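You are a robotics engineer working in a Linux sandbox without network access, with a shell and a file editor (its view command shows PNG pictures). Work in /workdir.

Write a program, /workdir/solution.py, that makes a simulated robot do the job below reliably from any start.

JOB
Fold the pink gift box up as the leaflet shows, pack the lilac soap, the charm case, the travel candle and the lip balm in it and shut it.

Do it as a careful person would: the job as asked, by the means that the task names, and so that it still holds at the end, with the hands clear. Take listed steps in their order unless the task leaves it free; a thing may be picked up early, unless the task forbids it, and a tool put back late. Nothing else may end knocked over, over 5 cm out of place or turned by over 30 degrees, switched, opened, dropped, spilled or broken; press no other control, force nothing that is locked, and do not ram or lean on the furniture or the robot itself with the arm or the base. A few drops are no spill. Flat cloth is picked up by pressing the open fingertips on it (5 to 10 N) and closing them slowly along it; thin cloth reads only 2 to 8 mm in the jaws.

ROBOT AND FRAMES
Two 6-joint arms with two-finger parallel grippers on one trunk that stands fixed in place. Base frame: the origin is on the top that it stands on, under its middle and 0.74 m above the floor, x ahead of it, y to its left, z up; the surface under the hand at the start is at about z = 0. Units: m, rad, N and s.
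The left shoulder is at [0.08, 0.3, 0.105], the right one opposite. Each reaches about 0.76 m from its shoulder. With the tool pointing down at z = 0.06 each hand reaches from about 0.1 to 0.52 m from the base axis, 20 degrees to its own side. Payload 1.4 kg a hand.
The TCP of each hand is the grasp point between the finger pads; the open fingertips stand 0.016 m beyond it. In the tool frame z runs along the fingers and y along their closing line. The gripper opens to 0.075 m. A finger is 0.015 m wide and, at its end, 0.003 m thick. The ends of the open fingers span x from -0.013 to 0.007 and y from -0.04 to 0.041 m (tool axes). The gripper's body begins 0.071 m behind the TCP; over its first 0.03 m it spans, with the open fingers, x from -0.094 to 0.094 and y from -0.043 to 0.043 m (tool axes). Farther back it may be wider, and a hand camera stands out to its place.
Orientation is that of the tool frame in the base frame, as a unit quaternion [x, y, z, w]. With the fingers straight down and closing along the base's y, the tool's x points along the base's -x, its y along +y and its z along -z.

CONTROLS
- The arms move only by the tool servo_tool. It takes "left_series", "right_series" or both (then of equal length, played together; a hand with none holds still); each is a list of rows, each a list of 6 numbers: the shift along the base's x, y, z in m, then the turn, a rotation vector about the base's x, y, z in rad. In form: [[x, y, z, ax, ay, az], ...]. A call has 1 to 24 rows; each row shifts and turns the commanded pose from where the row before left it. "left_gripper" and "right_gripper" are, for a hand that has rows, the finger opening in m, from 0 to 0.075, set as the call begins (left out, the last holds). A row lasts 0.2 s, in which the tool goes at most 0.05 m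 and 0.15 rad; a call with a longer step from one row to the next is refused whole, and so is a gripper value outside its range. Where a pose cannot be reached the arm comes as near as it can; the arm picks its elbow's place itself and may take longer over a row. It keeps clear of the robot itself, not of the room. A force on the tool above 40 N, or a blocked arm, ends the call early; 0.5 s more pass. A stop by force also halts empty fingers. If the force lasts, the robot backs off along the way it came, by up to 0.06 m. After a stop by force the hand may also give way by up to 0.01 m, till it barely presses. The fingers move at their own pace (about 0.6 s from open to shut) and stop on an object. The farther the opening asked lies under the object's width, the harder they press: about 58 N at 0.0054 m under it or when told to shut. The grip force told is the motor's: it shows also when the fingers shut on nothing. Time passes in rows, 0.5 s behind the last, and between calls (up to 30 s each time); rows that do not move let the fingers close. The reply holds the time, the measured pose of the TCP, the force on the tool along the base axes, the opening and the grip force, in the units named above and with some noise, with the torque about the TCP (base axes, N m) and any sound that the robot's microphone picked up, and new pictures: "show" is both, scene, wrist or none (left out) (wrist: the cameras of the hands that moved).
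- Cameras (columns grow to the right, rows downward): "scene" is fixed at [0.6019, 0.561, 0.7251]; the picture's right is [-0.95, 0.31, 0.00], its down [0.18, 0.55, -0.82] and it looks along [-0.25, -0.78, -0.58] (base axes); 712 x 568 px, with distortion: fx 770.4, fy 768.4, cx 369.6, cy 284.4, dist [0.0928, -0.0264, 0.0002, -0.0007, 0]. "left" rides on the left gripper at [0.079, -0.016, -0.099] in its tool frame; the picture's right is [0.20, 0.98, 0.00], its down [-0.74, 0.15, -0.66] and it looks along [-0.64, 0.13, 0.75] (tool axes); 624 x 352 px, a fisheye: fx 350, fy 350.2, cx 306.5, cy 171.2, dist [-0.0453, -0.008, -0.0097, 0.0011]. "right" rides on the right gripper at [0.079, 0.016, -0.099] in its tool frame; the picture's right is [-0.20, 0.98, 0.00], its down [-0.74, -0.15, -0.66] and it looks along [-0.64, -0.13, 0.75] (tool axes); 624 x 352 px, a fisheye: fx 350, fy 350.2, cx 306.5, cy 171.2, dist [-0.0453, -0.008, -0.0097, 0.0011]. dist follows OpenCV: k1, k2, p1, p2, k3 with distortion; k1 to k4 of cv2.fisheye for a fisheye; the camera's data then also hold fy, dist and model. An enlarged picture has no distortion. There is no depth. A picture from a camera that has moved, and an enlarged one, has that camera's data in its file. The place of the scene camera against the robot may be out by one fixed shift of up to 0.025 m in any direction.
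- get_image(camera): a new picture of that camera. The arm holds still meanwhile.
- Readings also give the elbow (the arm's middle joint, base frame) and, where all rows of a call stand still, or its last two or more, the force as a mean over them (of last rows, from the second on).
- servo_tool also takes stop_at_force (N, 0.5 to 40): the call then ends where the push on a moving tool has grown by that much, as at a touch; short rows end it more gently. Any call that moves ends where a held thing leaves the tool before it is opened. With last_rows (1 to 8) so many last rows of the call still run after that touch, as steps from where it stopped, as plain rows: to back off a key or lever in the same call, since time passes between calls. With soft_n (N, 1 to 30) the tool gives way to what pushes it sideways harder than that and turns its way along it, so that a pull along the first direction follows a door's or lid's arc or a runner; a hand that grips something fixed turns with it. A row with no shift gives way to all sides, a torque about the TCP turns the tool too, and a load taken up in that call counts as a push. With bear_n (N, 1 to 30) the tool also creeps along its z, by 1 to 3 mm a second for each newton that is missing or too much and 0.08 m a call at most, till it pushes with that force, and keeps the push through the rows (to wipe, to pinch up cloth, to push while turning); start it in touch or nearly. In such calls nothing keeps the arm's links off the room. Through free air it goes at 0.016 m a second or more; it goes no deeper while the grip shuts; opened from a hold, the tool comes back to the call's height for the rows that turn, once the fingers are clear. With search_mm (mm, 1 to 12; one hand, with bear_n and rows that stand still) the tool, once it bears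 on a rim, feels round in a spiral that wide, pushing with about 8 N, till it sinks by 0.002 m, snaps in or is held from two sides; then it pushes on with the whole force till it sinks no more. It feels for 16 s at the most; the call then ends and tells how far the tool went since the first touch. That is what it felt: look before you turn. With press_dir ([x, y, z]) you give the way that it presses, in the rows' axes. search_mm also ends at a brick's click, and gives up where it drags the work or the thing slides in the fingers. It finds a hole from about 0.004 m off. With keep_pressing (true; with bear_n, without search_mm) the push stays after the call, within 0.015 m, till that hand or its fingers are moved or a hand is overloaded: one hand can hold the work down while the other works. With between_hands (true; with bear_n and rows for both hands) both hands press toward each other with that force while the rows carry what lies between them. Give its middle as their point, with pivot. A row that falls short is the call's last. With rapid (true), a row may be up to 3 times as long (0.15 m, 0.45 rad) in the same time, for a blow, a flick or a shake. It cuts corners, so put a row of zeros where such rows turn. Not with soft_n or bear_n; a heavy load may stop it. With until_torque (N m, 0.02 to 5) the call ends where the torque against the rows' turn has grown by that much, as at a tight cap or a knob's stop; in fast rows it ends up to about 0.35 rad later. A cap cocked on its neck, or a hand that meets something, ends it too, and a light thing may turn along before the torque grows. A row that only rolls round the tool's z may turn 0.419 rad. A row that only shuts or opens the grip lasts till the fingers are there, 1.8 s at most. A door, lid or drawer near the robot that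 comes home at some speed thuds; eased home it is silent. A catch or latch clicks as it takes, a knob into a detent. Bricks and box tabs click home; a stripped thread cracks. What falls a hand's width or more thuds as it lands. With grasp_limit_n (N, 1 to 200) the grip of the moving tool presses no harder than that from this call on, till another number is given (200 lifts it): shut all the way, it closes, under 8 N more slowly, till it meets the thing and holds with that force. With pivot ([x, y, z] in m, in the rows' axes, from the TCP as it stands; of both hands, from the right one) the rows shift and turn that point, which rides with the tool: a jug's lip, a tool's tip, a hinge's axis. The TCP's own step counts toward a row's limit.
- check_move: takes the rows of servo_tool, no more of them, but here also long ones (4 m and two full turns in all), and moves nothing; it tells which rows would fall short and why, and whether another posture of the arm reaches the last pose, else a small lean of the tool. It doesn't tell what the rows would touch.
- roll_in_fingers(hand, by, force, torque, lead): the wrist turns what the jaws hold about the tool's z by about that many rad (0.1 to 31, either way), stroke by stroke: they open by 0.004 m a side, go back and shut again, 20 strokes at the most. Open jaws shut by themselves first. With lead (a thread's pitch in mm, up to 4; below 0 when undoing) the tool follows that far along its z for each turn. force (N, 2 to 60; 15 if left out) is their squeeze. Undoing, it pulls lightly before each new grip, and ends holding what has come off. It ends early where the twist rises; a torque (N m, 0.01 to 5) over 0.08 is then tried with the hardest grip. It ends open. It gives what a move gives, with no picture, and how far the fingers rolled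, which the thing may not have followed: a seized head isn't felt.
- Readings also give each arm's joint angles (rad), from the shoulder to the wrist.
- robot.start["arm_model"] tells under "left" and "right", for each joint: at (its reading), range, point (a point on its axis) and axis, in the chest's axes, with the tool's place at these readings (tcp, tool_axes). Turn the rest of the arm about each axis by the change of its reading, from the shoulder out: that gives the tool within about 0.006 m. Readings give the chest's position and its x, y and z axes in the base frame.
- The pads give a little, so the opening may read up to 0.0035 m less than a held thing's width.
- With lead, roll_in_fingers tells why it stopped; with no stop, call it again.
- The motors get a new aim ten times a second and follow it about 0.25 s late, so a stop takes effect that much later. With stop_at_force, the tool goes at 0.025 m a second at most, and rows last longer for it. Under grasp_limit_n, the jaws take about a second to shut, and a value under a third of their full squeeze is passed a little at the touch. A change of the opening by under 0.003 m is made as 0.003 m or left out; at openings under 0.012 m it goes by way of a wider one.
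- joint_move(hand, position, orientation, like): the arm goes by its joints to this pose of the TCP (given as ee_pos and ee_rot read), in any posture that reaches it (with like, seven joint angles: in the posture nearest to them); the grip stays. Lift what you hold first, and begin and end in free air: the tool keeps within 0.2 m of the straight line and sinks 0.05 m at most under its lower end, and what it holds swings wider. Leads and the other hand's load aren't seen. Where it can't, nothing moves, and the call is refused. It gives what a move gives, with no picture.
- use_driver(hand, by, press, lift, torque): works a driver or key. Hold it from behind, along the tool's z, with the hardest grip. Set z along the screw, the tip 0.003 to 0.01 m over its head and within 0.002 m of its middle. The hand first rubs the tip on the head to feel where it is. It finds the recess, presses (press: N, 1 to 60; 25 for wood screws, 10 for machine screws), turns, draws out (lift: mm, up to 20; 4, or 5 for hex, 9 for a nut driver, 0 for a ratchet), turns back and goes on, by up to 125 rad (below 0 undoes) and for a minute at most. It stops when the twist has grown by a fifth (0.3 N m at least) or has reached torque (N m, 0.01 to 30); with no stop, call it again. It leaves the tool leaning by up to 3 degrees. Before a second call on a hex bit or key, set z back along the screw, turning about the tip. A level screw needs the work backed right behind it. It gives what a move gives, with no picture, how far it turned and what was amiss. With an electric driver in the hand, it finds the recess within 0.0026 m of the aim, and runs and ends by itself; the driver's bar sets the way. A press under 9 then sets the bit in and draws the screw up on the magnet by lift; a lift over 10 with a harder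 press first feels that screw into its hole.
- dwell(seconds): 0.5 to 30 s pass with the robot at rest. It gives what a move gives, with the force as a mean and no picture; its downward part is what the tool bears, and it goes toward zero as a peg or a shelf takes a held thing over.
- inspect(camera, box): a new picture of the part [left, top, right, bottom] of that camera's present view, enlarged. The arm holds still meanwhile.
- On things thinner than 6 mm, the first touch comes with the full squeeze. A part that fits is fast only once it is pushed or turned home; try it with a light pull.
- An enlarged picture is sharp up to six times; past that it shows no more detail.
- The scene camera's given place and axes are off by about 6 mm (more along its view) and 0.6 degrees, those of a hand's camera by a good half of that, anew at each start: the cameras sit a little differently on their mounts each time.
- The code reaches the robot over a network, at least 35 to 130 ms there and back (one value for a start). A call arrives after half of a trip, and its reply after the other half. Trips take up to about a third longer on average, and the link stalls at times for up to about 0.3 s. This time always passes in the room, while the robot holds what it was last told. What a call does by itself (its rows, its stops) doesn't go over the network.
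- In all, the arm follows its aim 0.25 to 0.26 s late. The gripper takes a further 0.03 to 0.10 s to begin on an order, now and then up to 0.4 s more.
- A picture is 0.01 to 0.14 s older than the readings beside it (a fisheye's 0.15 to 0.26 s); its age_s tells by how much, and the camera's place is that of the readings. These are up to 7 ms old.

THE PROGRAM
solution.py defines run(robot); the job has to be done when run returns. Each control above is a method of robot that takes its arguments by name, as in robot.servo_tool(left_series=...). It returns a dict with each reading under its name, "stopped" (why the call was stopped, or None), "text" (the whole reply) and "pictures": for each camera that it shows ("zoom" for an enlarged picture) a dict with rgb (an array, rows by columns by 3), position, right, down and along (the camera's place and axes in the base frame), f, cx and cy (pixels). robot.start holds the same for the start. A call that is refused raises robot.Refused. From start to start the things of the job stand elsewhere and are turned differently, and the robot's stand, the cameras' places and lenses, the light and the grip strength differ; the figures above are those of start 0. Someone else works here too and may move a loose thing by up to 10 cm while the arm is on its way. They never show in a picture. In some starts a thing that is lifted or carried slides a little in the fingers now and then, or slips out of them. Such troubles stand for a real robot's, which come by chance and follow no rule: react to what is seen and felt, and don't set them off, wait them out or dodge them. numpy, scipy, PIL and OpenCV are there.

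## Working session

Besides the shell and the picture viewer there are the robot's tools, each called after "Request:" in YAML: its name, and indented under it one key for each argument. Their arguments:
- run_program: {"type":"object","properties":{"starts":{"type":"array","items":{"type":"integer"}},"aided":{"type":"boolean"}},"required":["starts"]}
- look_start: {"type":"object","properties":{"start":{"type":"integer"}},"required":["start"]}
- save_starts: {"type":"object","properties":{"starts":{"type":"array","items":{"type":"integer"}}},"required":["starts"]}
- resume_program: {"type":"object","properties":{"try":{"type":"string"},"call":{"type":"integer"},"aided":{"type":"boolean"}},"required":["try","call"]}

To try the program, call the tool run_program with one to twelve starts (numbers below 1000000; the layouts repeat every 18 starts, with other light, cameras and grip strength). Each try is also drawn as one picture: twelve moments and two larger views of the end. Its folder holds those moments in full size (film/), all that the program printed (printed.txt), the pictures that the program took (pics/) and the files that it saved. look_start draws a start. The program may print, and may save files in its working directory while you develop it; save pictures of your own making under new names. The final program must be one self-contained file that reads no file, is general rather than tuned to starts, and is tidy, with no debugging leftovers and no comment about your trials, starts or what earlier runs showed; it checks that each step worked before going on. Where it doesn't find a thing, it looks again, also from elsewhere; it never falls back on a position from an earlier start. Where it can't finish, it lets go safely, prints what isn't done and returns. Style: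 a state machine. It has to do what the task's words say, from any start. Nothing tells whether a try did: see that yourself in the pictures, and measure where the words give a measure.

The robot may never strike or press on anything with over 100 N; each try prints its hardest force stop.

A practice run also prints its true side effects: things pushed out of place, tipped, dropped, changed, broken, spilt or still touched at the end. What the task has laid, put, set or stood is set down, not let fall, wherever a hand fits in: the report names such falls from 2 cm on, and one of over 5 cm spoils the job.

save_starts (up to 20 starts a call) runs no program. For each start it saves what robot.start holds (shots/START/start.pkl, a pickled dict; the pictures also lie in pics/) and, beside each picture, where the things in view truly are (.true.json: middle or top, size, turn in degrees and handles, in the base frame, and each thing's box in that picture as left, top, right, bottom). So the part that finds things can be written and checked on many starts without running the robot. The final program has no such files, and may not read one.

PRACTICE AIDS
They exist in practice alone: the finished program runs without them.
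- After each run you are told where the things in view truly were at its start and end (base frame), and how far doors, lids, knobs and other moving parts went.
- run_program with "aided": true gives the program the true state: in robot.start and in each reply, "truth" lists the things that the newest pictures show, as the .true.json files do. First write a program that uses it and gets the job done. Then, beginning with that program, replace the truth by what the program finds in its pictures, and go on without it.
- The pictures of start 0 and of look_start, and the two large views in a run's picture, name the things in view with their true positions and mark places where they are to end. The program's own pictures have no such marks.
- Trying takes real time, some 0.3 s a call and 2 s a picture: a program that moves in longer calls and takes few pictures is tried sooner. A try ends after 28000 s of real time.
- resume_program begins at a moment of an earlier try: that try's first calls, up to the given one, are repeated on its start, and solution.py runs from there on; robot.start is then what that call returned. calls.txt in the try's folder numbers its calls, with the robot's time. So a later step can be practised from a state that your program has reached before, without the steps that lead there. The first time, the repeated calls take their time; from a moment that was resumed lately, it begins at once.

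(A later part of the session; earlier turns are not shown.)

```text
truly, at the end (base frame, m): pink gift box middle [0.273, 0.079, 0.002], turned -177.0 degrees; pink gift box inside top [0.273, 0.077, 0.003], turned -177.0 degrees; pink gift box lid middle [0.273, 0.072, 0.044], turned to 93.3 degrees (shut 90.0, open 0.0); pink gift box wall top middle [0.269, 0.142, 0.045], turned to 87.3 degrees (shut 90.0, open 0.0); pink gift box left lid wing middle [0.36, 0.079, 0.028], turned to 88.2 degrees (shut 90.0, open 0.0); pink gift box left side middle [0.365, 0.084, 0.023], turned to 89.1 degrees (shut 90.0, open 0.0); pink gift box lid flap middle [0.27, 0.134, 0.027], turned to 84.6 degrees (shut 90.0, open 0.0); pink gift box left back ear middle [0.344, 0.019, 0.023], turned to 89.3 degrees (shut 90.0, open 0.0); pink gift box inner wall middle [0.27, 0.139, 0.024], turned to 93.3 degrees (shut 90.0, open 0.0); pink gift box back wall middle [0.276, 0.011, 0.023], turned to 87.0 degrees (shut 90.0, open 0.0); pink gift box front wall middle [0.269, 0.145, 0.023], turned to 89.4 degrees (shut 90.0, open 0.0); pink gift box right lid wing middle [0.186, 0.069, 0.028], turned to 88.4 degrees (shut 90.0, open 0.0); pink gift box right back ear middle [0.209, 0.012, 0.023], turned to 89.4 degrees (shut 90.0, open 0.0); pink gift box right front ear middle [0.205, 0.138, 0.023], turned to 89.5 degrees (shut 90.0, open 0.0); pink gift box right side middle [0.181, 0.074, 0.023], turned to 89.1 degrees (shut 90.0, open 0.0)
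truly, parts that move: pink gift box inner wall turns from 90 (shut) to 0 (open) degrees: 0 at the start, 0 to 111.8 on the way, 93.3 at the end; pink gift box wall top turns from 90 (shut) to 0 (open) degrees: -0 at the start, -0 to 90.3 on the way, 87.3 at the end; pink gift box right front ear turns from 90 (shut) to 0 (open) degrees: -0 at the start, -1.8 to 130.7 on the way, 89.5 at the end; pink gift box front wall turns from 90 (shut) to 0 (open) degrees: -0 at the start, -0.2 to 90.8 on the way, 89.4 at the end; pink gift box right side turns from 90 (shut) to 0 (open) degrees: 0 at the start, 0 to 136.5 on the way, 89.1 at the end; pink gift box left front ear turns from 90 (shut) to 0 (open) degrees: -0 at the start, -0.7 to 155.8 on the way, 89.5 at the end; pink gift box left side turns from 90 (shut) to 0 (open) degrees: 0 at the start, 0 to 135 on the way, 89.1 at the end; pink gift box right back ear turns from 90 (shut) to 0 (open) degrees: 0 at the start, -1.4 to 162.7 on the way, 89.4 at the end

start 75: the program ran to its end; ended at 957 s after 571 calls; force stops 0; side effects: none; picture: runs/073_start75/film.png
truly, at the start (base frame, m): pink gift box middle [0.201, 0.117, 0.002], turned 85.0 degrees; pink gift box inside top [0.199, 0.117, 0.003], turned 85.0 degrees; charm case middle [0.272, -0.081, 0.015], turned 136.0 degrees; travel candle middle [0.207, 0.445, 0.014], turned -177.0 degrees; lip balm middle [0.307, 0.373, 0.012], turned 30.0 degrees; pink gift box right front ear middle [0.301, 0.221, 0.002], turned to -0.0 degrees (shut 90.0, open 0.0); pink gift box right side middle [0.211, 0.229, 0.002], turned to 0.0 degrees (shut 90.0, open 0.0); pink gift box inner wall middle [0.338, 0.104, 0.002], turned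 to 0.0 degrees (shut 90.0, open 0.0); pink gift box wall top middle [0.313, 0.106, 0.002], turned to -0.0 degrees (shut 90.0, open 0.0); pink gift box front wall middle [0.289, 0.109, 0.002], turned to -0.0 degrees (shut 90.0, open 0.0); pink gift box right back ear middle [0.124, 0.237, 0.002], turned to 0.0 degrees (shut 90.0, open 0.0); pink gift box left front ear middle [0.281, -0.004, 0.002], turned to -0.0 degrees (shut 90.0, open 0.0); pink gift box back wall middle [0.113, 0.125, 0.002], turned to -0.0 degrees (shut 90.0, open 0.0); pink gift box left side middle [0.191, 0.004, 0.002], turned to 0.0 degrees (shut 90.0, open 0.0); pink gift box right lid wing middle [0.037, 0.235, 0.002], turned to 0.0 degrees (shut 90.0, open 0.0); pink gift box lid middle [0.03, 0.132, 0.002], turned to -0.0 degrees (shut 90.0, open 0.0)
truly, at the end (base frame, m): pink gift box middle [0.283, 0.086, 0.002], turned -176.0 degrees; pink gift box inside top [0.283, 0.084, 0.003], turned -176.0 degrees; pink gift box lid middle [0.284, 0.078, 0.044], turned to 93.1 degrees (shut 90.0, open 0.0); pink gift box wall top middle [0.279, 0.149, 0.045], turned to 82.1 degrees (shut 90.0, open 0.0); pink gift box left lid wing middle [0.371, 0.087, 0.028], turned to 87.4 degrees (shut 90.0, open 0.0); pink gift box lid flap middle [0.28, 0.141, 0.027], turned to 84.8 degrees (shut 90.0, open 0.0); pink gift box left side middle [0.375, 0.092, 0.023], turned to 89.1 degrees (shut 90.0, open 0.0); pink gift box left back ear middle [0.355, 0.027, 0.023], turned to 89.3 degrees (shut 90.0, open 0.0); pink gift box back wall middle [0.288, 0.018, 0.023], turned to 87.0 degrees (shut 90.0, open 0.0); pink gift box inner wall middle [0.279, 0.146, 0.024], turned to 98.4 degrees (shut 90.0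, open 0.0); pink gift box left front ear middle [0.344, 0.153, 0.023], turned to 89.5 degrees (shut 90.0, open 0.0); pink gift box front wall middle [0.279, 0.152, 0.023], turned to 89.5 degrees (shut 90.0, open 0.0); pink gift box right lid wing middle [0.196, 0.075, 0.028], turned to 88.7 degrees (shut 90.0, open 0.0); pink gift box right front ear middle [0.214, 0.144, 0.023], turned to 89.5 degrees (shut 90.0, open 0.0); pink gift box right side middle [0.192, 0.079, 0.023], turned to 89.1 degrees (shut 90.0, open 0.0)
truly, parts that move: pink gift box right front ear turns from 90 (shut) to 0 (open) degrees: -0 at the start, -1.3 to 132.4 on the way, 89.5 at the end; pink gift box right side turns from 90 (shut) to 0 (open) degrees: 0 at the start, 0 to 136.3 on the way, 89.1 at the end; pink gift box inner wall turns from 90 (shut) to 0 (open) degrees: 0 at the start, 0 to 114.5 on the way, 98.4 at the end; pink gift box wall top turns from 90 (shut) to 0 (open) degrees: -0 at the start, -0 to 85.1 on the way, 82.1 at the end; pink gift box front wall turns from 90 (shut) to 0 (open) degrees: -0 at the start, -0.3 to 90.8 on the way, 89.5 at the end; pink gift box right back ear turns from 90 (shut) to 0 (open) degrees: 0 at the start, -1.3 to 164 on the way, 89.4 at the end; pink gift box left front ear turns from 90 (shut) to 0 (open) degrees: -0 at the start, -1.3 to 156.5 on the way, 89.5 at the end; pink gift box back wall turns from 90 (shut) to 0 (open) degrees: -0 at the start, -1.1 to 90.6 on the way, 87 at the end

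start 77: the program ran to its end; ended at 960 s after 565 calls; force stops 0; side effects: none; picture: runs/073_start77/film.png
truly, at the start (base frame, m): pink gift box middle [0.322, 0.24, 0.002], turned 116.0 degrees; lilac soap middle [0.224, 0.012, 0.013], turned 120.0 degrees; pink gift box inside top [0.32, 0.239, 0.003], turned 116.0 degrees; charm case middle [0.014, 0.126, 0.015], turned 166.0 degrees; travel candle middle [0.253, 0.443, 0.014], turned 104.0 degrees; lip balm middle [0.296, 0.539, 0.012], turned -97.0 degrees; pink gift box right front ear middle [0.354, 0.381, 0.002], turned to -0.0 degrees (shut 90.0, open 0.0); pink gift box right side middle [0.273, 0.342, 0.002], turned to 0.0 degrees (shut 90.0, open 0.0); pink gift box right back ear middle [0.194, 0.303, 0.002], turned to 0.0 degrees (shut 90.0, open 0.0); pink gift box right lid wing middle [0.121, 0.256, 0.002], turned to 0.0 degrees (shut 90.0, open 0.0); pink gift box front wall middle [0.401, 0.278, 0.002], turned to -0.0 degrees (shut 90.0, open 0.0); pink gift box wall top middle [0.424, 0.289, 0.002], turned to -0.0 degrees (shut 90.0, open 0.0); pink gift box inner wall middle [0.446, 0.3, 0.002], turned to 0.0 degrees (shut 90.0, open 0.0); pink gift box left back ear middle [0.292, 0.1, 0.002], turned to 0.0 degrees (shut 90.0, open 0.0); pink gift box left lid wing middle [0.21, 0.071, 0.002], turned to 0.0 degrees (shut 90.0, open 0.0); pink gift box back wall middle [0.243, 0.201, 0.002], turned to -0.0 degrees (shut 90.0, open 0.0)
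truly, at the end (base frame, m): pink gift box middle [0.293, 0.085, 0.002], turned -176.0 degrees; pink gift box inside top [0.293, 0.084, 0.003], turned -176.0 degrees; charm case middle [0.342, 0.1, 0.018], turned -177.0 degrees; pink gift box lid middle [0.293, 0.078, 0.044], turned to 93.2 degrees (shut 90.0, open 0.0); pink gift box wall top middle [0.289, 0.149, 0.045], turned to 83.9 degrees (shut 90.0, open 0.0); pink gift box left lid wing middle [0.38, 0.086, 0.028], turned to 88.3 degrees (shut 90.0, open 0.0); pink gift box lid flap middle [0.289, 0.141, 0.027], turned to 84.7 degrees (shut 90.0, open 0.0); pink gift box left side middle [0.384, 0.091, 0.023], turned to 89.3 degrees (shut 90.0, open 0.0); pink gift box inner wall middle [0.289, 0.146, 0.024], turned to 96.6 degrees (shut 90.0, open 0.0); pink gift box back wall middle [0.297, 0.018, 0.023], turned to 87.0 degrees (shut 90.0, open 0.0); pink gift box left back ear middle [0.364, 0.026, 0.023], turned to 89.3 degrees (shut 90.0, open 0.0); pink gift box front wall middle [0.288, 0.152, 0.023], turned to 89.4 degrees (shut 90.0, open 0.0); pink gift box left front ear middle [0.353, 0.153, 0.023], turned to 89.5 degrees (shut 90.0, open 0.0); pink gift box right lid wing middle [0.206, 0.076, 0.028], turned to 88.5 degrees (shut 90.0, open 0.0); pink gift box right side middle [0.201, 0.08, 0.023], turned to 89.1 degrees (shut 90.0, open 0.0)
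truly, parts that move: pink gift box right front ear turns from 90 (shut) to 0 (open) degrees: -0 at the start, -1.3 to 133.2 on the way, 89.5 at the end; pink gift box right side turns from 90 (shut) to 0 (open) degrees: 0 at the start, 0 to 136.5 on the way, 89.1 at the end; pink gift box right back ear turns from 90 (shut) to 0 (open) degrees: 0 at the start, -1.3 to 165.7 on the way, 89.4 at the end; pink gift box right lid wing turns from 90 (shut) to 0 (open) degrees: 0 at the start, 0 to 172 on the way, 88.5 at the end; pink gift box front wall turns from 90 (shut) to 0 (open) degrees: -0 at the start, -0.4 to 90.7 on the way, 89.4 at the end; pink gift box wall top turns from 90 (shut) to 0 (open) degrees: -0 at the start, -0.1 to 86.1 on the way, 83.9 at the end; pink gift box inner wall turns from 90 (shut) to 0 (open) degrees: 0 at the start, 0 to 113.5 on the way, 96.6 at the end; pink gift box left back ear turns from 90 (shut) to 0 (open) degrees: 0 at the start, -1.4 to 166.7 on the way, 89.3 at the end

start 79: the program ran to its end; ended at 875 s after 531 calls; force stops 0; side effects: none; picture: runs/073_start79/film.png
truly, at the start (base frame, m): pink gift box middle [0.265, -0.342, 0.002], turned 66.0 degrees; lilac soap middle [0.115, -0.592, 0.013], turned -172.0 degrees; pink gift box inside top [0.264, -0.341, 0.003], turned 66.0 degrees; charm case middle [0.318, -0.644, 0.015], turned 15.0 degrees; travel candle middle [0.2, -0.096, 0.014], turned 151.0 degrees; lip balm middle [0.32, -0.092, 0.012], turned 122.0 degrees; pink gift box right front ear middle [0.394, -0.275, 0.002], turned to -0.0 degrees (shut 90.0, open 0.0); pink gift box front wall middle [0.346, -0.378, 0.002], turned to -0.0 degrees (shut 90.0,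 open 0.0); pink gift box wall top middle [0.369, -0.388, 0.002], turned to -0.0 degrees (shut 90.0, open 0.0); pink gift box right side middle [0.311, -0.239, 0.002], turned to 0.0 degrees (shut 90.0, open 0.0); pink gift box inner wall middle [0.391, -0.398, 0.002], turned to 0.0 degrees (shut 90.0, open 0.0); pink gift box right back ear middle [0.231, -0.203, 0.002], turned to 0.0 degrees (shut 90.0, open 0.0); pink gift box left front ear middle [0.302, -0.482, 0.002], turned to -0.0 degrees (shut 90.0, open 0.0); pink gift box back wall middle [0.185, -0.306, 0.002], turned to -0.0 degrees (shut 90.0, open 0.0); pink gift box left side middle [0.22, -0.446, 0.002], turned to 0.0 degrees (shut 90.0, open 0.0); pink gift box right lid wing middle [0.148, -0.178, 0.002], turned to 0.0 degrees (shut 90.0, open 0.0)
truly, at the end (base frame, m): pink gift box middle [0.264, 0.094, 0.002], turned -176.0 degrees; pink gift box inside top [0.264, 0.092, 0.003], turned -176.0 degrees; pink gift box lid middle [0.264, 0.086, 0.044], turned to 93.4 degrees (shut 90.0, open 0.0); pink gift box wall top middle [0.259, 0.157, 0.045], turned to 89.3 degrees (shut 90.0, open 0.0); pink gift box back wall middle [0.269, 0.026, 0.023], turned to 87.0 degrees (shut 90.0, open 0.0); pink gift box left side middle [0.355, 0.101, 0.023], turned to 89.2 degrees (shut 90.0, open 0.0); pink gift box lid flap middle [0.259, 0.149, 0.026], turned to 84.5 degrees (shut 90.0, open 0.0); pink gift box inner wall middle [0.259, 0.154, 0.023], turned to 91.3 degrees (shut 90.0, open 0.0); pink gift box front wall middle [0.259, 0.16, 0.023], turned to 89.4 degrees (shut 90.0, open 0.0); pink gift box right back ear middle [0.202, 0.025, 0.023], turned to 89.3 degrees (shut 90.0, open 0.0); pink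 gift box right lid wing middle [0.177, 0.082, 0.028], turned to 88.5 degrees (shut 90.0, open 0.0); pink gift box right side middle [0.172, 0.086, 0.023], turned to 89.2 degrees (shut 90.0, open 0.0); pink gift box right front ear middle [0.194, 0.152, 0.023], turned to 89.5 degrees (shut 90.0, open 0.0)
truly, parts that move: pink gift box right front ear turns from 90 (shut) to 0 (open) degrees: -0 at the start, -1.4 to 132.5 on the way, 89.5 at the end; pink gift box front wall turns from 90 (shut) to 0 (open) degrees: -0 at the start, -0.3 to 90.9 on the way, 89.4 at the end; pink gift box wall top turns from 90 (shut) to 0 (open) degrees: -0 at the start, -0.1 to 91.8 on the way, 89.3 at the end; pink gift box right side turns from 90 (shut) to 0 (open) degrees: 0 at the start, 0 to 136 on the way, 89.2 at the end; pink gift box inner wall turns from 90 (shut) to 0 (open) degrees: 0 at the start, -0.1 to 111.3 on the way, 91.3 at the end; pink gift box right back ear turns from 90 (shut) to 0 (open) degrees: 0 at the start, -1.4 to 163.6 on the way, 89.3 at the end; pink gift box left front ear turns from 90 (shut) to 0 (open) degrees: -0 at the start, -1.4 to 156.5 on the way, 89.5 at the end; pink gift box back wall turns from 90 (shut) to 0 (open) degrees: -0 at the start, -1 to 90.6 on the way, 87 at the end

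start 81: the program ran to its end; ended at 871 s after 516 calls; force stops 0; side effects: none; picture: runs/073_start81/film.png
truly, at the start (base frame, m): pink gift box middle [0.259, -0.22, 0.002], turned 57.0 degrees; lilac soap middle [0.025, -0.494, 0.013], turned -44.0 degrees; pink gift box inside top [0.258, -0.219, 0.003], turned 57.0 degrees; charm case middle [0.296, -0.456, 0.015], turned 51.0 degrees; travel candle middle [0.352, 0.101, 0.014], turned -120.0 degrees; lip balm middle [0.246, -0.009, 0.012], turned -90.0 degrees; pink gift box inner wall middle [0.374, -0.295, 0.002], turned to 0.0 degrees (shut 90.0, open 0.0); pink gift box wall top middle [0.354, -0.282, 0.002], turned to -0.0 degrees (shut 90.0, open 0.0); pink gift box front wall middle [0.333, -0.268, 0.002], turned to -0.0 degrees (shut 90.0, open 0.0); pink gift box right front ear middle [0.397, -0.175, 0.002], turned to -0.0 degrees (shut 90.0, open 0.0); pink gift box left front ear middle [0.272, -0.364, 0.002], turned to -0.0 degrees (shut 90.0, open 0.0); pink gift box right side middle [0.322, -0.125, 0.002], turned to 0.0 degrees (shut 90.0, open 0.0); pink gift box left side middle [0.197, -0.314, 0.002], turned to 0.0 degrees (shut 90.0, open 0.0); pink gift box back wall middle [0.186, -0.171, 0.002], turned to -0.0 degrees (shut 90.0, open 0.0); pink gift box right back ear middle [0.248, -0.077, 0.002], turned to 0.0 degrees (shut 90.0, open 0.0); pink gift box left back ear middle [0.124, -0.266, 0.002], turned to 0.0 degrees (shut 90.0, open 0.0)
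truly, at the end (base frame, m): pink gift box middle [0.277, 0.085, 0.002], turned -177.0 degrees; pink gift box inside top [0.278, 0.083, 0.003], turned -177.0 degrees; charm case middle [0.332, 0.101, 0.018], turned 93.0 degrees; pink gift box lid middle [0.278, 0.078, 0.045], turned to 92.9 degrees (shut 90.0, open 0.0); pink gift box wall top middle [0.274, 0.148, 0.045], turned to 82.7 degrees (shut 90.0, open 0.0); pink gift box left lid wing middle [0.365, 0.085, 0.029], turned to 88.4 degrees (shut 90.0, open 0.0); pink gift box left side middle [0.369, 0.09, 0.023], turned to 89.2 degrees (shut 90.0, open 0.0); pink gift box lid flap middle [0.275, 0.141, 0.027], turned to 85.0 degrees (shut 90.0, open 0.0); pink gift box left back ear middle [0.348, 0.025, 0.023], turned to 89.3 degrees (shut 90.0, open 0.0); pink gift box back wall middle [0.281, 0.017, 0.023], turned to 87.0 degrees (shut 90.0, open 0.0); pink gift box inner wall middle [0.274, 0.145, 0.024], turned to 97.7 degrees (shut 90.0, open 0.0); pink gift box left front ear middle [0.339, 0.152, 0.023], turned to 89.5 degrees (shut 90.0, open 0.0); pink gift box front wall middle [0.274, 0.152, 0.023], turned to 89.4 degrees (shut 90.0, open 0.0); pink gift box right side middle [0.186, 0.08, 0.023], turned to 89.1 degrees (shut 90.0, open 0.0)
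truly, parts that move: pink gift box inner wall turns from 90 (shut) to 0 (open) degrees: 0 at the start, 0 to 112 on the way, 97.7 at the end; pink gift box wall top turns from 90 (shut) to 0 (open) degrees: -0 at the start, -0 to 84.9 on the way, 82.7 at the end; pink gift box front wall turns from 90 (shut) to 0 (open) degrees: -0 at the start, -0.2 to 91.1 on the way, 89.4 at the end; pink gift box right front ear turns from 90 (shut) to 0 (open) degrees: -0 at the start, -1.4 to 133.1 on the way, 89.5 at the end; pink gift box left front ear turns from 90 (shut) to 0 (open) degrees: -0 at the start, -1.4 to 160.2 on the way, 89.5 at the end; pink gift box right side turns from 90 (shut) to 0 (open) degrees: 0 at the start, 0 to 136.2 on the way, 89.1 at the end; pink gift box left side turns from 90 (shut) to 0 (open) degrees: 0 at the start, 0 to 135.9 on the way, 89.2 at the end; pink gift box back wall turns from 90 (shut) to 0 (open) degrees: -0 at the start, -1.8 to 90.6 on the way, 87 at the end
```

```bash
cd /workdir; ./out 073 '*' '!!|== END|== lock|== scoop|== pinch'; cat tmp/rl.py
```

```text
#### 073_start72
== pinch_front 261 t435 (251,0,2) h66 fr=90 to=69 in=45 s+86 fe+95 be+85 s-92 fe-100 be-87
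== lock_front 269 t446 (250,-1,2) h67 fr=90 to=66 in=113 s+88 fe+90 be+85 s-88 fe-90 be-87
!! TROUBLE INJECTED ['tuck_in', 'tuck_in', 'counted']
== END done 580 t951 (267,94,2) h92 ba=87 li=93 tu=85 be+89 w+89 be-89 w-88
#### 073_start73
== pinch_front 265 t436 (254,-7,2) h65 fr=89 to=74 in=46 s+87 fe+92 be+85 s-92 fe-90 be-87
== lock_front 274 t449 (254,-9,2) h66 fr=90 to=68 in=112 s+88 fe+90 be+85 s-88 fe-90 be-87
== END done 540 t883 (273,79,2) h93 ba=87 li=93 tu=85 be+89 w+88 be-89 w-88
#### 073_start75
== pinch_front 299 t506 (267,1,2) h67 fr=90 to=70 in=46 s+86 fe+94 be+86 s-92 fe-90 be-87
== lock_front 308 t517 (267,0,2) h67 fr=90 to=66 in=114 s+88 fe+90 be+86 s-88 fe-90 be-87
== END done 569 t955 (283,86,2) h94 ba=87 li=93 tu=85 be+89 w+89 be-89 w-87
#### 073_start77
== pinch_front 292 t506 (274,1,2) h66 fr=90 to=70 in=46 s+86 fe+94 be+86 s-92 fe-90 be-87
== lock_front 300 t518 (275,-1,2) h67 fr=90 to=67 in=113 s+88 fe+90 be+86 s-88 fe-90 be-87
== END done 563 t958 (293,85,2) h94 ba=87 li=93 tu=85 be+89 w+88 be-89 w-88
#### 073_start78
== pinch_front 258 t446 (252,5,2) h67 fr=89 to=73 in=49 s+87 fe+93 be+85 s-92 fe-90 be-87
== lock_front 266 t456 (252,5,2) h67 fr=90 to=68 in=112 s+88 fe+90 be+85 s-88 fe-90 be-87
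!! TROUBLE INJECTED ['lock_front']
== scoop_front 283 t483 (254,6,2) h67 fr=51 to=39 in=62 s+75 fe+76 be+85 s-92 fe-88 be-84
== pinch_front 289 t492 (248,1,2) h71 fr=91 to=38 in=57 s+81 fe+113 be+85 s-92 fe-90 be-84
!! TROUBLE stopped in row 2 (left hand): the force on the tool passed its limit at 41 N (the readings are from after the stop); the commanded pose is now the measured one
== scoop_front 309 t524 (257,4,2) h66 fr=52 to=37 in=62 s+73 fe+75 be+85 s-92 fe-88 be-81
== pinch_front 315 t534 (249,-4,2) h71 fr=91 to=42 in=52 s+82 fe+121 be+85 s-92 fe-91 be-81
!! TROUBLE stopped in row 3 (left hand): the force on the tool passed its limit at 42 N (the readings are from after the stop); the commanded pose is now the measured one
== scoop_front 333 t565 (257,2,2) h66 fr=52 to=40 in=58 s+72 fe+74 be+85 s-92 fe-88 be-81
== pinch_front 339 t575 (251,-2,2) h69 fr=91 to=40 in=55 s+82 fe+118 be+85 s-92 fe-90 be-81
!! TROUBLE stopped in row 3 (left hand): the force on the tool passed its limit at 42 N (the readings are from after the stop); the commanded pose is now the measured one
== scoop_front 357 t605 (256,2,2) h66 fr=52 to=38 in=60 s+73 fe+75 be+85 s-92 fe-88 be-81
== pinch_front 363 t615 (251,-3,2) h70 fr=91 to=42 in=53 s+82 fe+119 be+85 s-92 fe-92 be-81
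!! TROUBLE stopped in row 3 (left hand): the force on the tool passed its limit at 44 N (the readings are from after the stop); the commanded pose is now the measured one
== END recover 366 t618 (251,-3,2) h69 fr=89 to=40 in=60 s+84 fe+116 be+85 s-92 fe-92 be-81
#### 073_start79
== pinch_front 257 t429 (253,7,2) h67 fr=90 to=67 in=43 s+86 fe+95 be+85 s-92 fe-90 be-87
== lock_front 265 t441 (253,6,2) h67 fr=90 to=69 in=111 s+88 fe+90 be+85 s-89 fe-90 be-87
== END done 529 t873 (264,94,2) h94 ba=87 li=93 tu=84 be+89 w+88 be-89 w-88
#### 073_start81
== pinch_front 244 t420 (262,-8,2) h65 fr=91 to=66 in=50 s+86 fe+95 be+85 s-92 fe-101 be-86
== lock_front 251 t428 (261,-9,2) h66 fr=90 to=68 in=112 s+88 fe+90 be+85 s-88 fe-90 be-86
== END done 514 t869 (278,85,2) h93 ba=87 li=93 tu=85 be+89 w+89 be-89 w-88
#### 073_start82
== pinch_front 311 t514 (257,4,2) h67 fr=90 to=68 in=44 s+86 fe+95 be+86 s-92 fe-90 be-87
== lock_front 320 t527 (258,3,2) h67 fr=90 to=68 in=112 s+88 fe+90 be+86 s-88 fe-90 be-87
!! TROUBLE INJECTED ['lock_front']
== scoop_front 336 t553 (258,3,2) h65 fr=51 to=40 in=62 s+75 fe+76 be+86 s-92 fe-88 be-87
== pinch_front 342 t563 (253,-1,2) h69 fr=92 to=36 in=57 s+80 fe+115 be+86 s-92 fe-118 be-87
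!! TROUBLE the inner wall does not come down ['pinch_front']
== scoop_front 362 t595 (258,0,2) h66 fr=52 to=42 in=46 s+69 fe+73 be+86 s-92 fe-88 be-81
== pinch_front 368 t605 (254,-3,2) h68 fr=91 to=33 in=50 s+74 fe+113 be+86 s-92 fe-90 be-81
!! TROUBLE the inner wall does not come down ['pinch_front']
== scoop_front 388 t638 (259,1,2) h66 fr=53 to=42 in=53 s+71 fe+74 be+86 s-92 fe-88 be-81
== pinch_front 394 t647 (254,-2,2) h69 fr=91 to=34 in=51 s+75 fe+113 be+86 s-92 fe-90 be-81
!! TROUBLE the inner wall does not come down ['pinch_front']
== scoop_front 414 t680 (260,1,2) h66 fr=52 to=41 in=56 s+72 fe+74 be+86 s-92 fe-88 be-77
== pinch_front 420 t689 (254,-2,2) h69 fr=91 to=34 in=52 s+76 fe+113 be+86 s-92 fe-90 be-77
!! TROUBLE the inner wall does not come down ['pinch_front']
== END recover 426 t696 (255,-2,2) h69 fr=91 to=63 in=44 s+92 fe+119 be+86 s-88 fe-90 be-77
#### 073_start84
!! TROUBLE the lilac soap is not where it was put ['clear_table', 'park', 'carry', 'carry']
== pinch_front 277 t474 (272,3,2) h67 fr=90 to=67 in=44 s+86 fe+96 be+86 s-92 fe-90 be-87
== lock_front 284 t483 (271,1,2) h67 fr=90 to=68 in=112 s+88 fe+90 be+86 s-88 fe-90 be-87
!! TROUBLE INJECTED ['tuck_in', 'tuck_in', 'counted']
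== END done 573 t961 (283,99,2) h93 ba=87 li=93 tu=86 be+90 w+89 be-89 w-88
#### 073_start89
!! TROUBLE the lilac soap is not where it was seen ['clear_table', 'park', 'carry', 'carry', 'hover']
== pinch_front 302 t520 (266,6,2) h67 fr=90 to=98 in=14 s+90 fe+90 be+86 s-92 fe-90 be-88
== lock_front 310 t531 (266,4,2) h68 fr=90 to=68 in=112 s+88 fe+90 be+86 s-88 fe-90 be-88
!! TROUBLE INJECTED ['lock_front']
== scoop_front 327 t560 (264,12,2) h67 fr=51 to=48 in=58 s+79 fe+79 be+86 s-91 fe-88 be-87
== pinch_front 333 t570 (257,6,2) h71 fr=92 to=39 in=59 s+83 fe+108 be+86 s-91 fe-117 be-87
== lock_front 340 t578 (257,5,2) h71 fr=91 to=59 in=84 s+86 fe+93 be+86 s-86 fe-93 be-87
== lock_front 354 t594 (261,9,2) h71 fr=74 to=52 in=61 s+85 fe+87 be+86 s-85 fe-87 be-87
== lock_front 368 t612 (277,31,3) h71 nose-1 roll-0 fr=51 to=49 in=58 s+79 fe+79 be+83 s-76 fe-85 be-88
!! TROUBLE the right hand cannot reach its goal ['lock_front', 'lock_front', 'settle', 'solve']
== scoop_front 384 t642 (272,6,2) h68 fr=51 to=48 in=58 s+79 fe+79 be+83 s-92 fe-88 be-88
== pinch_front 390 t652 (265,-1,2) h72 fr=91 to=40 in=59 s+83 fe+108 be+83 s-92 fe-90 be-88
!! TROUBLE stopped in row 4 (left hand): the force on the tool passed its limit at 40 N (the readings are from after the stop); the commanded pose is now the measured one
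== scoop_front 409 t685 (267,5,2) h68 fr=52 to=47 in=58 s+78 fe+78 be+83 s-92 fe-88 be-87
== pinch_front 415 t695 (264,2,2) h70 fr=91 to=40 in=56 s+82 fe+111 be+83 s-92 fe-90 be-87
== lock_front 422 t704 (264,1,2) h70 fr=91 to=65 in=79 s+87 fe+93 be+83 s-88 fe-92 be-87
== lock_front 439 t726 (272,23,2) h66 fr=73 to=53 in=62 s+86 fe+87 be+83 s-86 fe-87 be-87
== lock_front 453 t744 (283,30,5) h68 nose-3 roll+0 fr=52 to=49 in=58 ba=-3 s+79 fe+79 be+83 s-77 fe-84 be-87
!! TROUBLE the right hand cannot reach its goal ['lock_front', 'lock_front', 'settle', 'solve']
== END recover 456 t745 (283,30,4) h68 nose-2 roll+0 fr=52 to=47 in=60 ba=-3 s+79 fe+79 be+83 s-77 fe-84 be-87
# rl.py RUN [k] : roll+lock trace
exec(open('/workdir/dev.py').read())
for r in sys.argv[1:]:
  r,*k=r.split(':'); R=Run(r); print('##',r); b=None; prev=None
  for n,name,kw,e in R.L['log']:
    if e.get('truth'): b=truebox(e['truth'],b)
    w=[x[0] for x in e['where']]
    if name!='servo_tool' or not ('roll_front' in w or 'lock_front' in w): continue
    if k and not int(k[0])<=n<=int(k[1]): continue
    S=pickle.loads([s for m,s in R.L['snaps'] if m<=n][-1]); t=Tracker(); t.errors=S['errors']
    B=Box(*[l['found'] for l in R.L['looks'] if l['n']<=n][-1]) if R.L['looks'][0]['n']<=n else Box(*S['box'])
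    h='left' if 'left_series' in kw else 'right'
    T=invert(B.place)@t.tool(h,inverse(h,pose(e[h+'_ee_pos'],Rotation.from_quat(e[h+'_ee_rot']).as_matrix()))); wd=e[h+'_grip_width']; a=b.angles
    tips=[np.round(apply(T,vec(0,s*wd/2,TIP))*1e3).astype(int) for s in (1,-1)]
    print(n,h[0],w[-2][:6],'%d,%d|%d,%d v%d'%(tips[0][0],tips[0][2],tips[1][0],tips[1][2],tips[0][1]),'F%d,%d'%tuple((B.place[:3,:3].T@e[h+'_wrist_force'])[::2]),'f%.0f t%.0f i%.0f s%.0f/%.0f e%.0f/%.0f'%tuple(a[x] for x in ('front','top','inner','side+','side-','front ear+','front ear-')),'%.0f,%.0f,%.0f h%.0f'%(*b.centre*1e3,b.heading),e.get('heard') or '')
```

```bash
cd /workdir && sed -i "s/not ('roll_front' in w or 'lock_front' in w)/not {'roll_front','lock_front','pinch_front','scoop_front'}\&set(w)/" tmp/rl.py && python3 tmp/rl.py 073_start78:240:292 073_start82:336:346 073_start89:327:340; sed -n 1,75p src/b_box.py
```

```text
## 073_start78
242 l roll_f 198,31|147,42 v46 F0,1 f42 t1 i1 s63/92 e68/90 253,6,2 h66 
244 l roll_f 114,53|66,75 v50 F2,0 f89 t4 i3 s62/92 e90/90 253,6,2 h67 
245 l roll 92,46|45,66 v51 F5,3 f91 t36 i12 s63/92 e106/90 252,5,2 h67 
246 l roll 88,40|38,53 v51 F4,11 f91 t66 i13 s76/92 e124/90 252,5,2 h67 
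247 l roll 87,41|38,56 v51 F1,4 f90 t65 i10 s75/92 e120/90 252,5,2 h67 
248 l roll 88,40|37,51 v51 F6,13 f90 t68 i15 s80/92 e124/90 252,5,2 h67 
249 l roll 87,40|37,54 v51 F2,6 f90 t68 i12 s79/92 e120/90 252,5,2 h67 
250 l roll 88,41|37,47 v50 F6,16 f90 t70 i27 s88/92 e120/90 252,5,2 h67 
251 l roll 87,38|37,52 v50 F1,4 f90 t66 i18 s83/92 e106/90 252,5,2 h67 
252 l roll 87,36|37,48 v50 F4,9 f90 t68 i25 s85/92 e106/90 252,5,2 h67 
253 l roll 86,37|36,50 v50 F2,4 f90 t68 i22 s85/92 e104/90 252,5,2 h67 
254 l roll 85,30|33,36 v49 F1,5 f90 t70 i51 s87/92 e94/90 252,5,2 h67 
255 l roll 81,37|32,53 v48 F-1,2 f87 t57 i34 s85/92 e90/90 252,5,2 h67 
256 l roll 83,31|32,43 v49 F0,3 f85 t67 i42 s85/92 e90/90 252,5,2 h67 
257 l roll 81,35|31,49 v48 F0,2 f87 t62 i36 s84/92 e91/90 252,5,2 h67 
258 l roll 82,28|31,34 v48 F1,4 f89 t73 i49 s87/92 e93/90 252,5,2 h67 
259 l pinch 68,21|40,21 v45 F-1,0 f89 t73 i75 s88/92 e91/90 254,8,2 h66 
260 l play 66,18|39,18 v46 F3,5 f89 t74 i78 s88/92 e91/90 253,7,2 h66 
261 l pinch 73,6|44,5 v48 F3,9 f91 t72 i92 s88/92 e92/90 253,6,2 h67 
262 r hold_s -37,20|-37,19 v-87 F-4,14 f88 t72 i93 s88/87 e89/89 253,6,2 h67 
263 l pinch 65,6|46,5 v47 F2,5 f90 t68 i100 s88/87 e92/92 253,6,2 h67 
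264 l pinch 63,6|54,6 v48 F1,5 f90 t69 i112 s88/88 e90/90 252,5,2 h67 
265 r hold_s -35,20|-35,20 v-88 F-1,14 f90 t68 i112 s88/88 e90/90 253,5,2 h67 
266 l pinch 63,7|54,7 v47 F0,0 f90 t68 i112 s88/88 e90/90 252,5,2 h67 
284 l scoop_ 123,25|78,79 v33 F0,0 f51 t39 i62 s74/92 e75/88 255,6,2 h67 
285 l scoop_ 57,31|13,86 v41 F5,0 f89 t32 i55 s76/92 e112/90 250,3,2 h69 
286 l scoop_ 54,32|29,63 v45 F2,0 f87 t32 i54 s75/92 e106/90 248,1,2 h71 
287 l scoop_ 52,32|20,58 v45 F5,0 f90 t32 i54 s76/92 e110/90 248,1,2 h71 
288 l scoop_ 50,39|12,52 v43 F7,5 f91 t36 i57 s80/92 e112/90 248,2,2 h70 
289 l scoop_ 47,50|7,50 v41 F9,13 f91 t38 i57 s81/92 e113/90 248,1,2 h71 
290 l pinch 50,46|20,46 v38 F3,25 f91 t39 i57 s82/92 e114/90 248,1,2 h71 
291 l pinch 52,42|21,42 v40 F4,35 f91 t39 i61 s84/92 e114/90 248,1,2 h71 
292 r hold_s -43,20|-43,19 v-95 F0,15 f92 t37 i64 s85/86 e115/115 248,1,2 h71 
## 073_start82
337 l scoop_ 122,24|77,78 v31 F0,0 f51 t40 i62 s75/92 e75/88 258,3,2 h65 
338 l scoop_ 55,32|11,86 v38 F4,-1 f86 t33 i56 s75/92 e109/90 254,1,2 h68 
339 l scoop_ 52,35|27,67 v40 F2,0 f88 t32 i55 s75/92 e108/90 252,-1,2 h69 
340 l scoop_ 50,34|18,59 v39 F4,-1 f91 t32 i54 s76/92 e111/90 253,-1,2 h69 
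341 l scoop_ 49,37|11,50 v38 F5,2 f91 t34 i55 s78/92 e113/103 253,-1,2 h69 
342 l scoop_ 45,47|5,47 v34 F7,10 f92 t36 i57 s80/92 e115/118 253,-1,2 h69 
343 l pinch 48,43|18,43 v31 F2,23 f92 t40 i53 s81/92 e116/116 252,-1,2 h69 
344 l pinch 50,39|19,39 v33 F3,31 f92 t40 i55 s82/92 e116/117 253,-1,2 h69 
345 r hold_s -45,20|-45,19 v-97 F-1,14 f93 t36 i61 s84/86 e117/141 253,-1,2 h69 
346 l pinch 48,41|29,41 v30 F2,28 f92 t37 i60 s84/86 e117/141 253,-1,2 h69 
## 073_start89
328 l scoop_ 120,23|75,77 v34 F0,0 f51 t48 i58 s79/91 e78/88 264,12,2 h67 
329 l scoop_ 52,30|8,85 v42 F4,0 f90 t40 i54 s81/92 e113/90 258,8,3 h70 
330 l scoop_ 50,32|25,63 v44 F3,0 f90 t40 i54 s80/92 e106/90 257,6,3 h71 
331 l scoop_ 49,29|17,54 v43 F5,-1 f91 t40 i53 s81/91 e107/90 257,6,2 h71 
332 l scoop_ 48,34|10,47 v41 F6,2 f91 t40 i55 s81/91 e107/98 257,6,2 h71 
333 l scoop_ 46,45|6,44 v39 F6,8 f92 t39 i59 s83/91 e108/117 257,6,2 h71 
334 l pinch 50,40|20,40 v38 F1,24 f91 t38 i67 s85/91 e106/100 257,6,2 h71 
335 l pinch 51,37|22,37 v40 F1,34 f91 t39 i66 s85/92 e105/95 257,6,2 h71 
336 r hold_s -45,18|-45,18 v-92 F0,14 f91 t40 i66 s85/85 e105/92 257,6,2 h71 
337 l pinch 50,39|32,38 v39 F2,30 f91 t44 i74 s85/85 e93/97 257,5,2 h71 
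338 l pinch 50,38|42,38 v39 F3,31 f91 t47 i98 s85/85 e92/92 257,6,2 h71 
339 r hold_s -44,18|-43,18 v-92 F1,14 f91 t46 i104 s86/86 e92/92 257,6,2 h71 
340 l pinch 50,43|39,43 v8 F3,17 f91 t59 i84 s86/86 e93/93 257,5,2 h71 
# ---------------------------------------------------------------- box model
# Box frame: origin in the middle of the base, x toward the front wall, z up.
# "+" and "-" name the panels on its +y and -y side. Outlines are in mm, flat.

CARD = 0.003
TAG = {1: "+", -1: "-"}


class Panel:
    """A convex piece of card that hinges on its parent; `cuts` are its free edges."""

    def __init__(self, parent, hinge, outward, outline, cuts):
        self.parent = parent
        self.hinge = vec(*hinge, 0) / 1000
        self.outward = vec(*outward, 0)
        self.axis = np.cross(self.outward, Z)
        self.outline = np.array([(u, v, 0) for u, v in outline]) / 1000
        steps = np.roll(self.outline, -1, 0) - self.outline
        self.normals = np.cross(steps, Z) / norm(steps, axis=1)[:, None]
        self.normals *= np.sign(self.normals[0] @ (self.outline[0] - self.outline.mean(0)))
        self.bounds = np.sum(self.outline * self.normals, 1)
        marks = [(i, share) for i, step in enumerate(steps)
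                 for share in shares(norm(step) / 0.005)[:-1]]
        self.cut = [i in cuts for i, _ in marks]
        self.rim = np.array([(self.outline[i] + steps[i] * share
                              + self.normals[i] * (i not in cuts) * CARD / 2, self.normals[i])
                             for i, share in marks])


def across(near, far, near_half, far_half):
    return [(near, -near_half), (near, near_half), (far, far_half), (far, -far_half)]


def make_panels():
    panels = {
        "base": Panel(None, (0, 0), (1, 0), across(-66.6, 66.7, 91.5, 91.5), []),
        "front": Panel("base", (66.7, 0), (1, 0), across(66.7, 109.7, 92, 92), [1, 3]),
        "top": Panel("front", (109.7, 0), (1, 0), across(109.7, 116.4, 88, 88), []),
        "inner": Panel("top", (116.4, 0), (1, 0), across(116.4, 156.6, 88.4, 85.4), [1, 2, 3]),
        "back": Panel("base", (-66.6, 0), (-1, 0), across(-66.6, -109.3, 91, 91), [1, 3]),
        "lid": Panel("back", (-109.3, 0), (-1, 0), across(-109.3, -232.3, 87, 87), []),
        "tuck": Panel("lid", (-232.3, 0), (-1, 0), across(-232.3, -267, 82, 70), [1, 2, 3]),
    }
    for s, tag in TAG.items():
        shapes = {
            "side": ("base", (0, 91.5), (0, 1),
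                     [(-63.2, 91.5), (63.2, 91.5), (63.2, 134.7), (-63.2, 134.7)], [2]),
            "front ear": ("side" + tag, (63.2, 113.8), (1, 0),
                          [(63.2, 132.7), (63.2, 94.4), (117.8, 94.4), (117.8, 123), (98, 132.7)],
                          [1, 2, 3, 4]),
            "back ear": ("side" + tag, (-63.2, 113.8), (-1, 0),
                         [(-63.2, 132.7), (-63.2, 94), (-112, 94), (-112, 123), (-95, 132.7)],
                         [1, 2, 3, 4]),
            "wing": ("lid", (-171.4, 86.7), (0, 1),
                     [(-227, 87), (-115, 87), (-119, 96), (-129, 106), (-141, 115),
                      (-155, 121.2), (-213, 121.2)], [1, 2, 3, 4, 5, 6]),
        }
        for name, (parent, hinge, outward, outline, cuts) in shapes.items():
            panels[name + tag] = Panel(parent, (hinge[0], s * hinge[1]),
                                       (outward[0], s * outward[1]),
                                       [(u, s * v) for u, v in outline], cuts)
    return panels


def hangs_on(name, crease):
    return name is not None and (name == crease or hangs_on(PANELS[name].parent, crease))


PANELS = make_panels()
CREASES = list(PANELS)[1:]
RIM_CUT = np.concatenate([panel.cut for panel in PANELS.values()])
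RIM_HANGS = np.array([[hangs_on(name, crease) for crease in CREASES]
                      for name, panel in PANELS.items() for _ in panel.rim])
```

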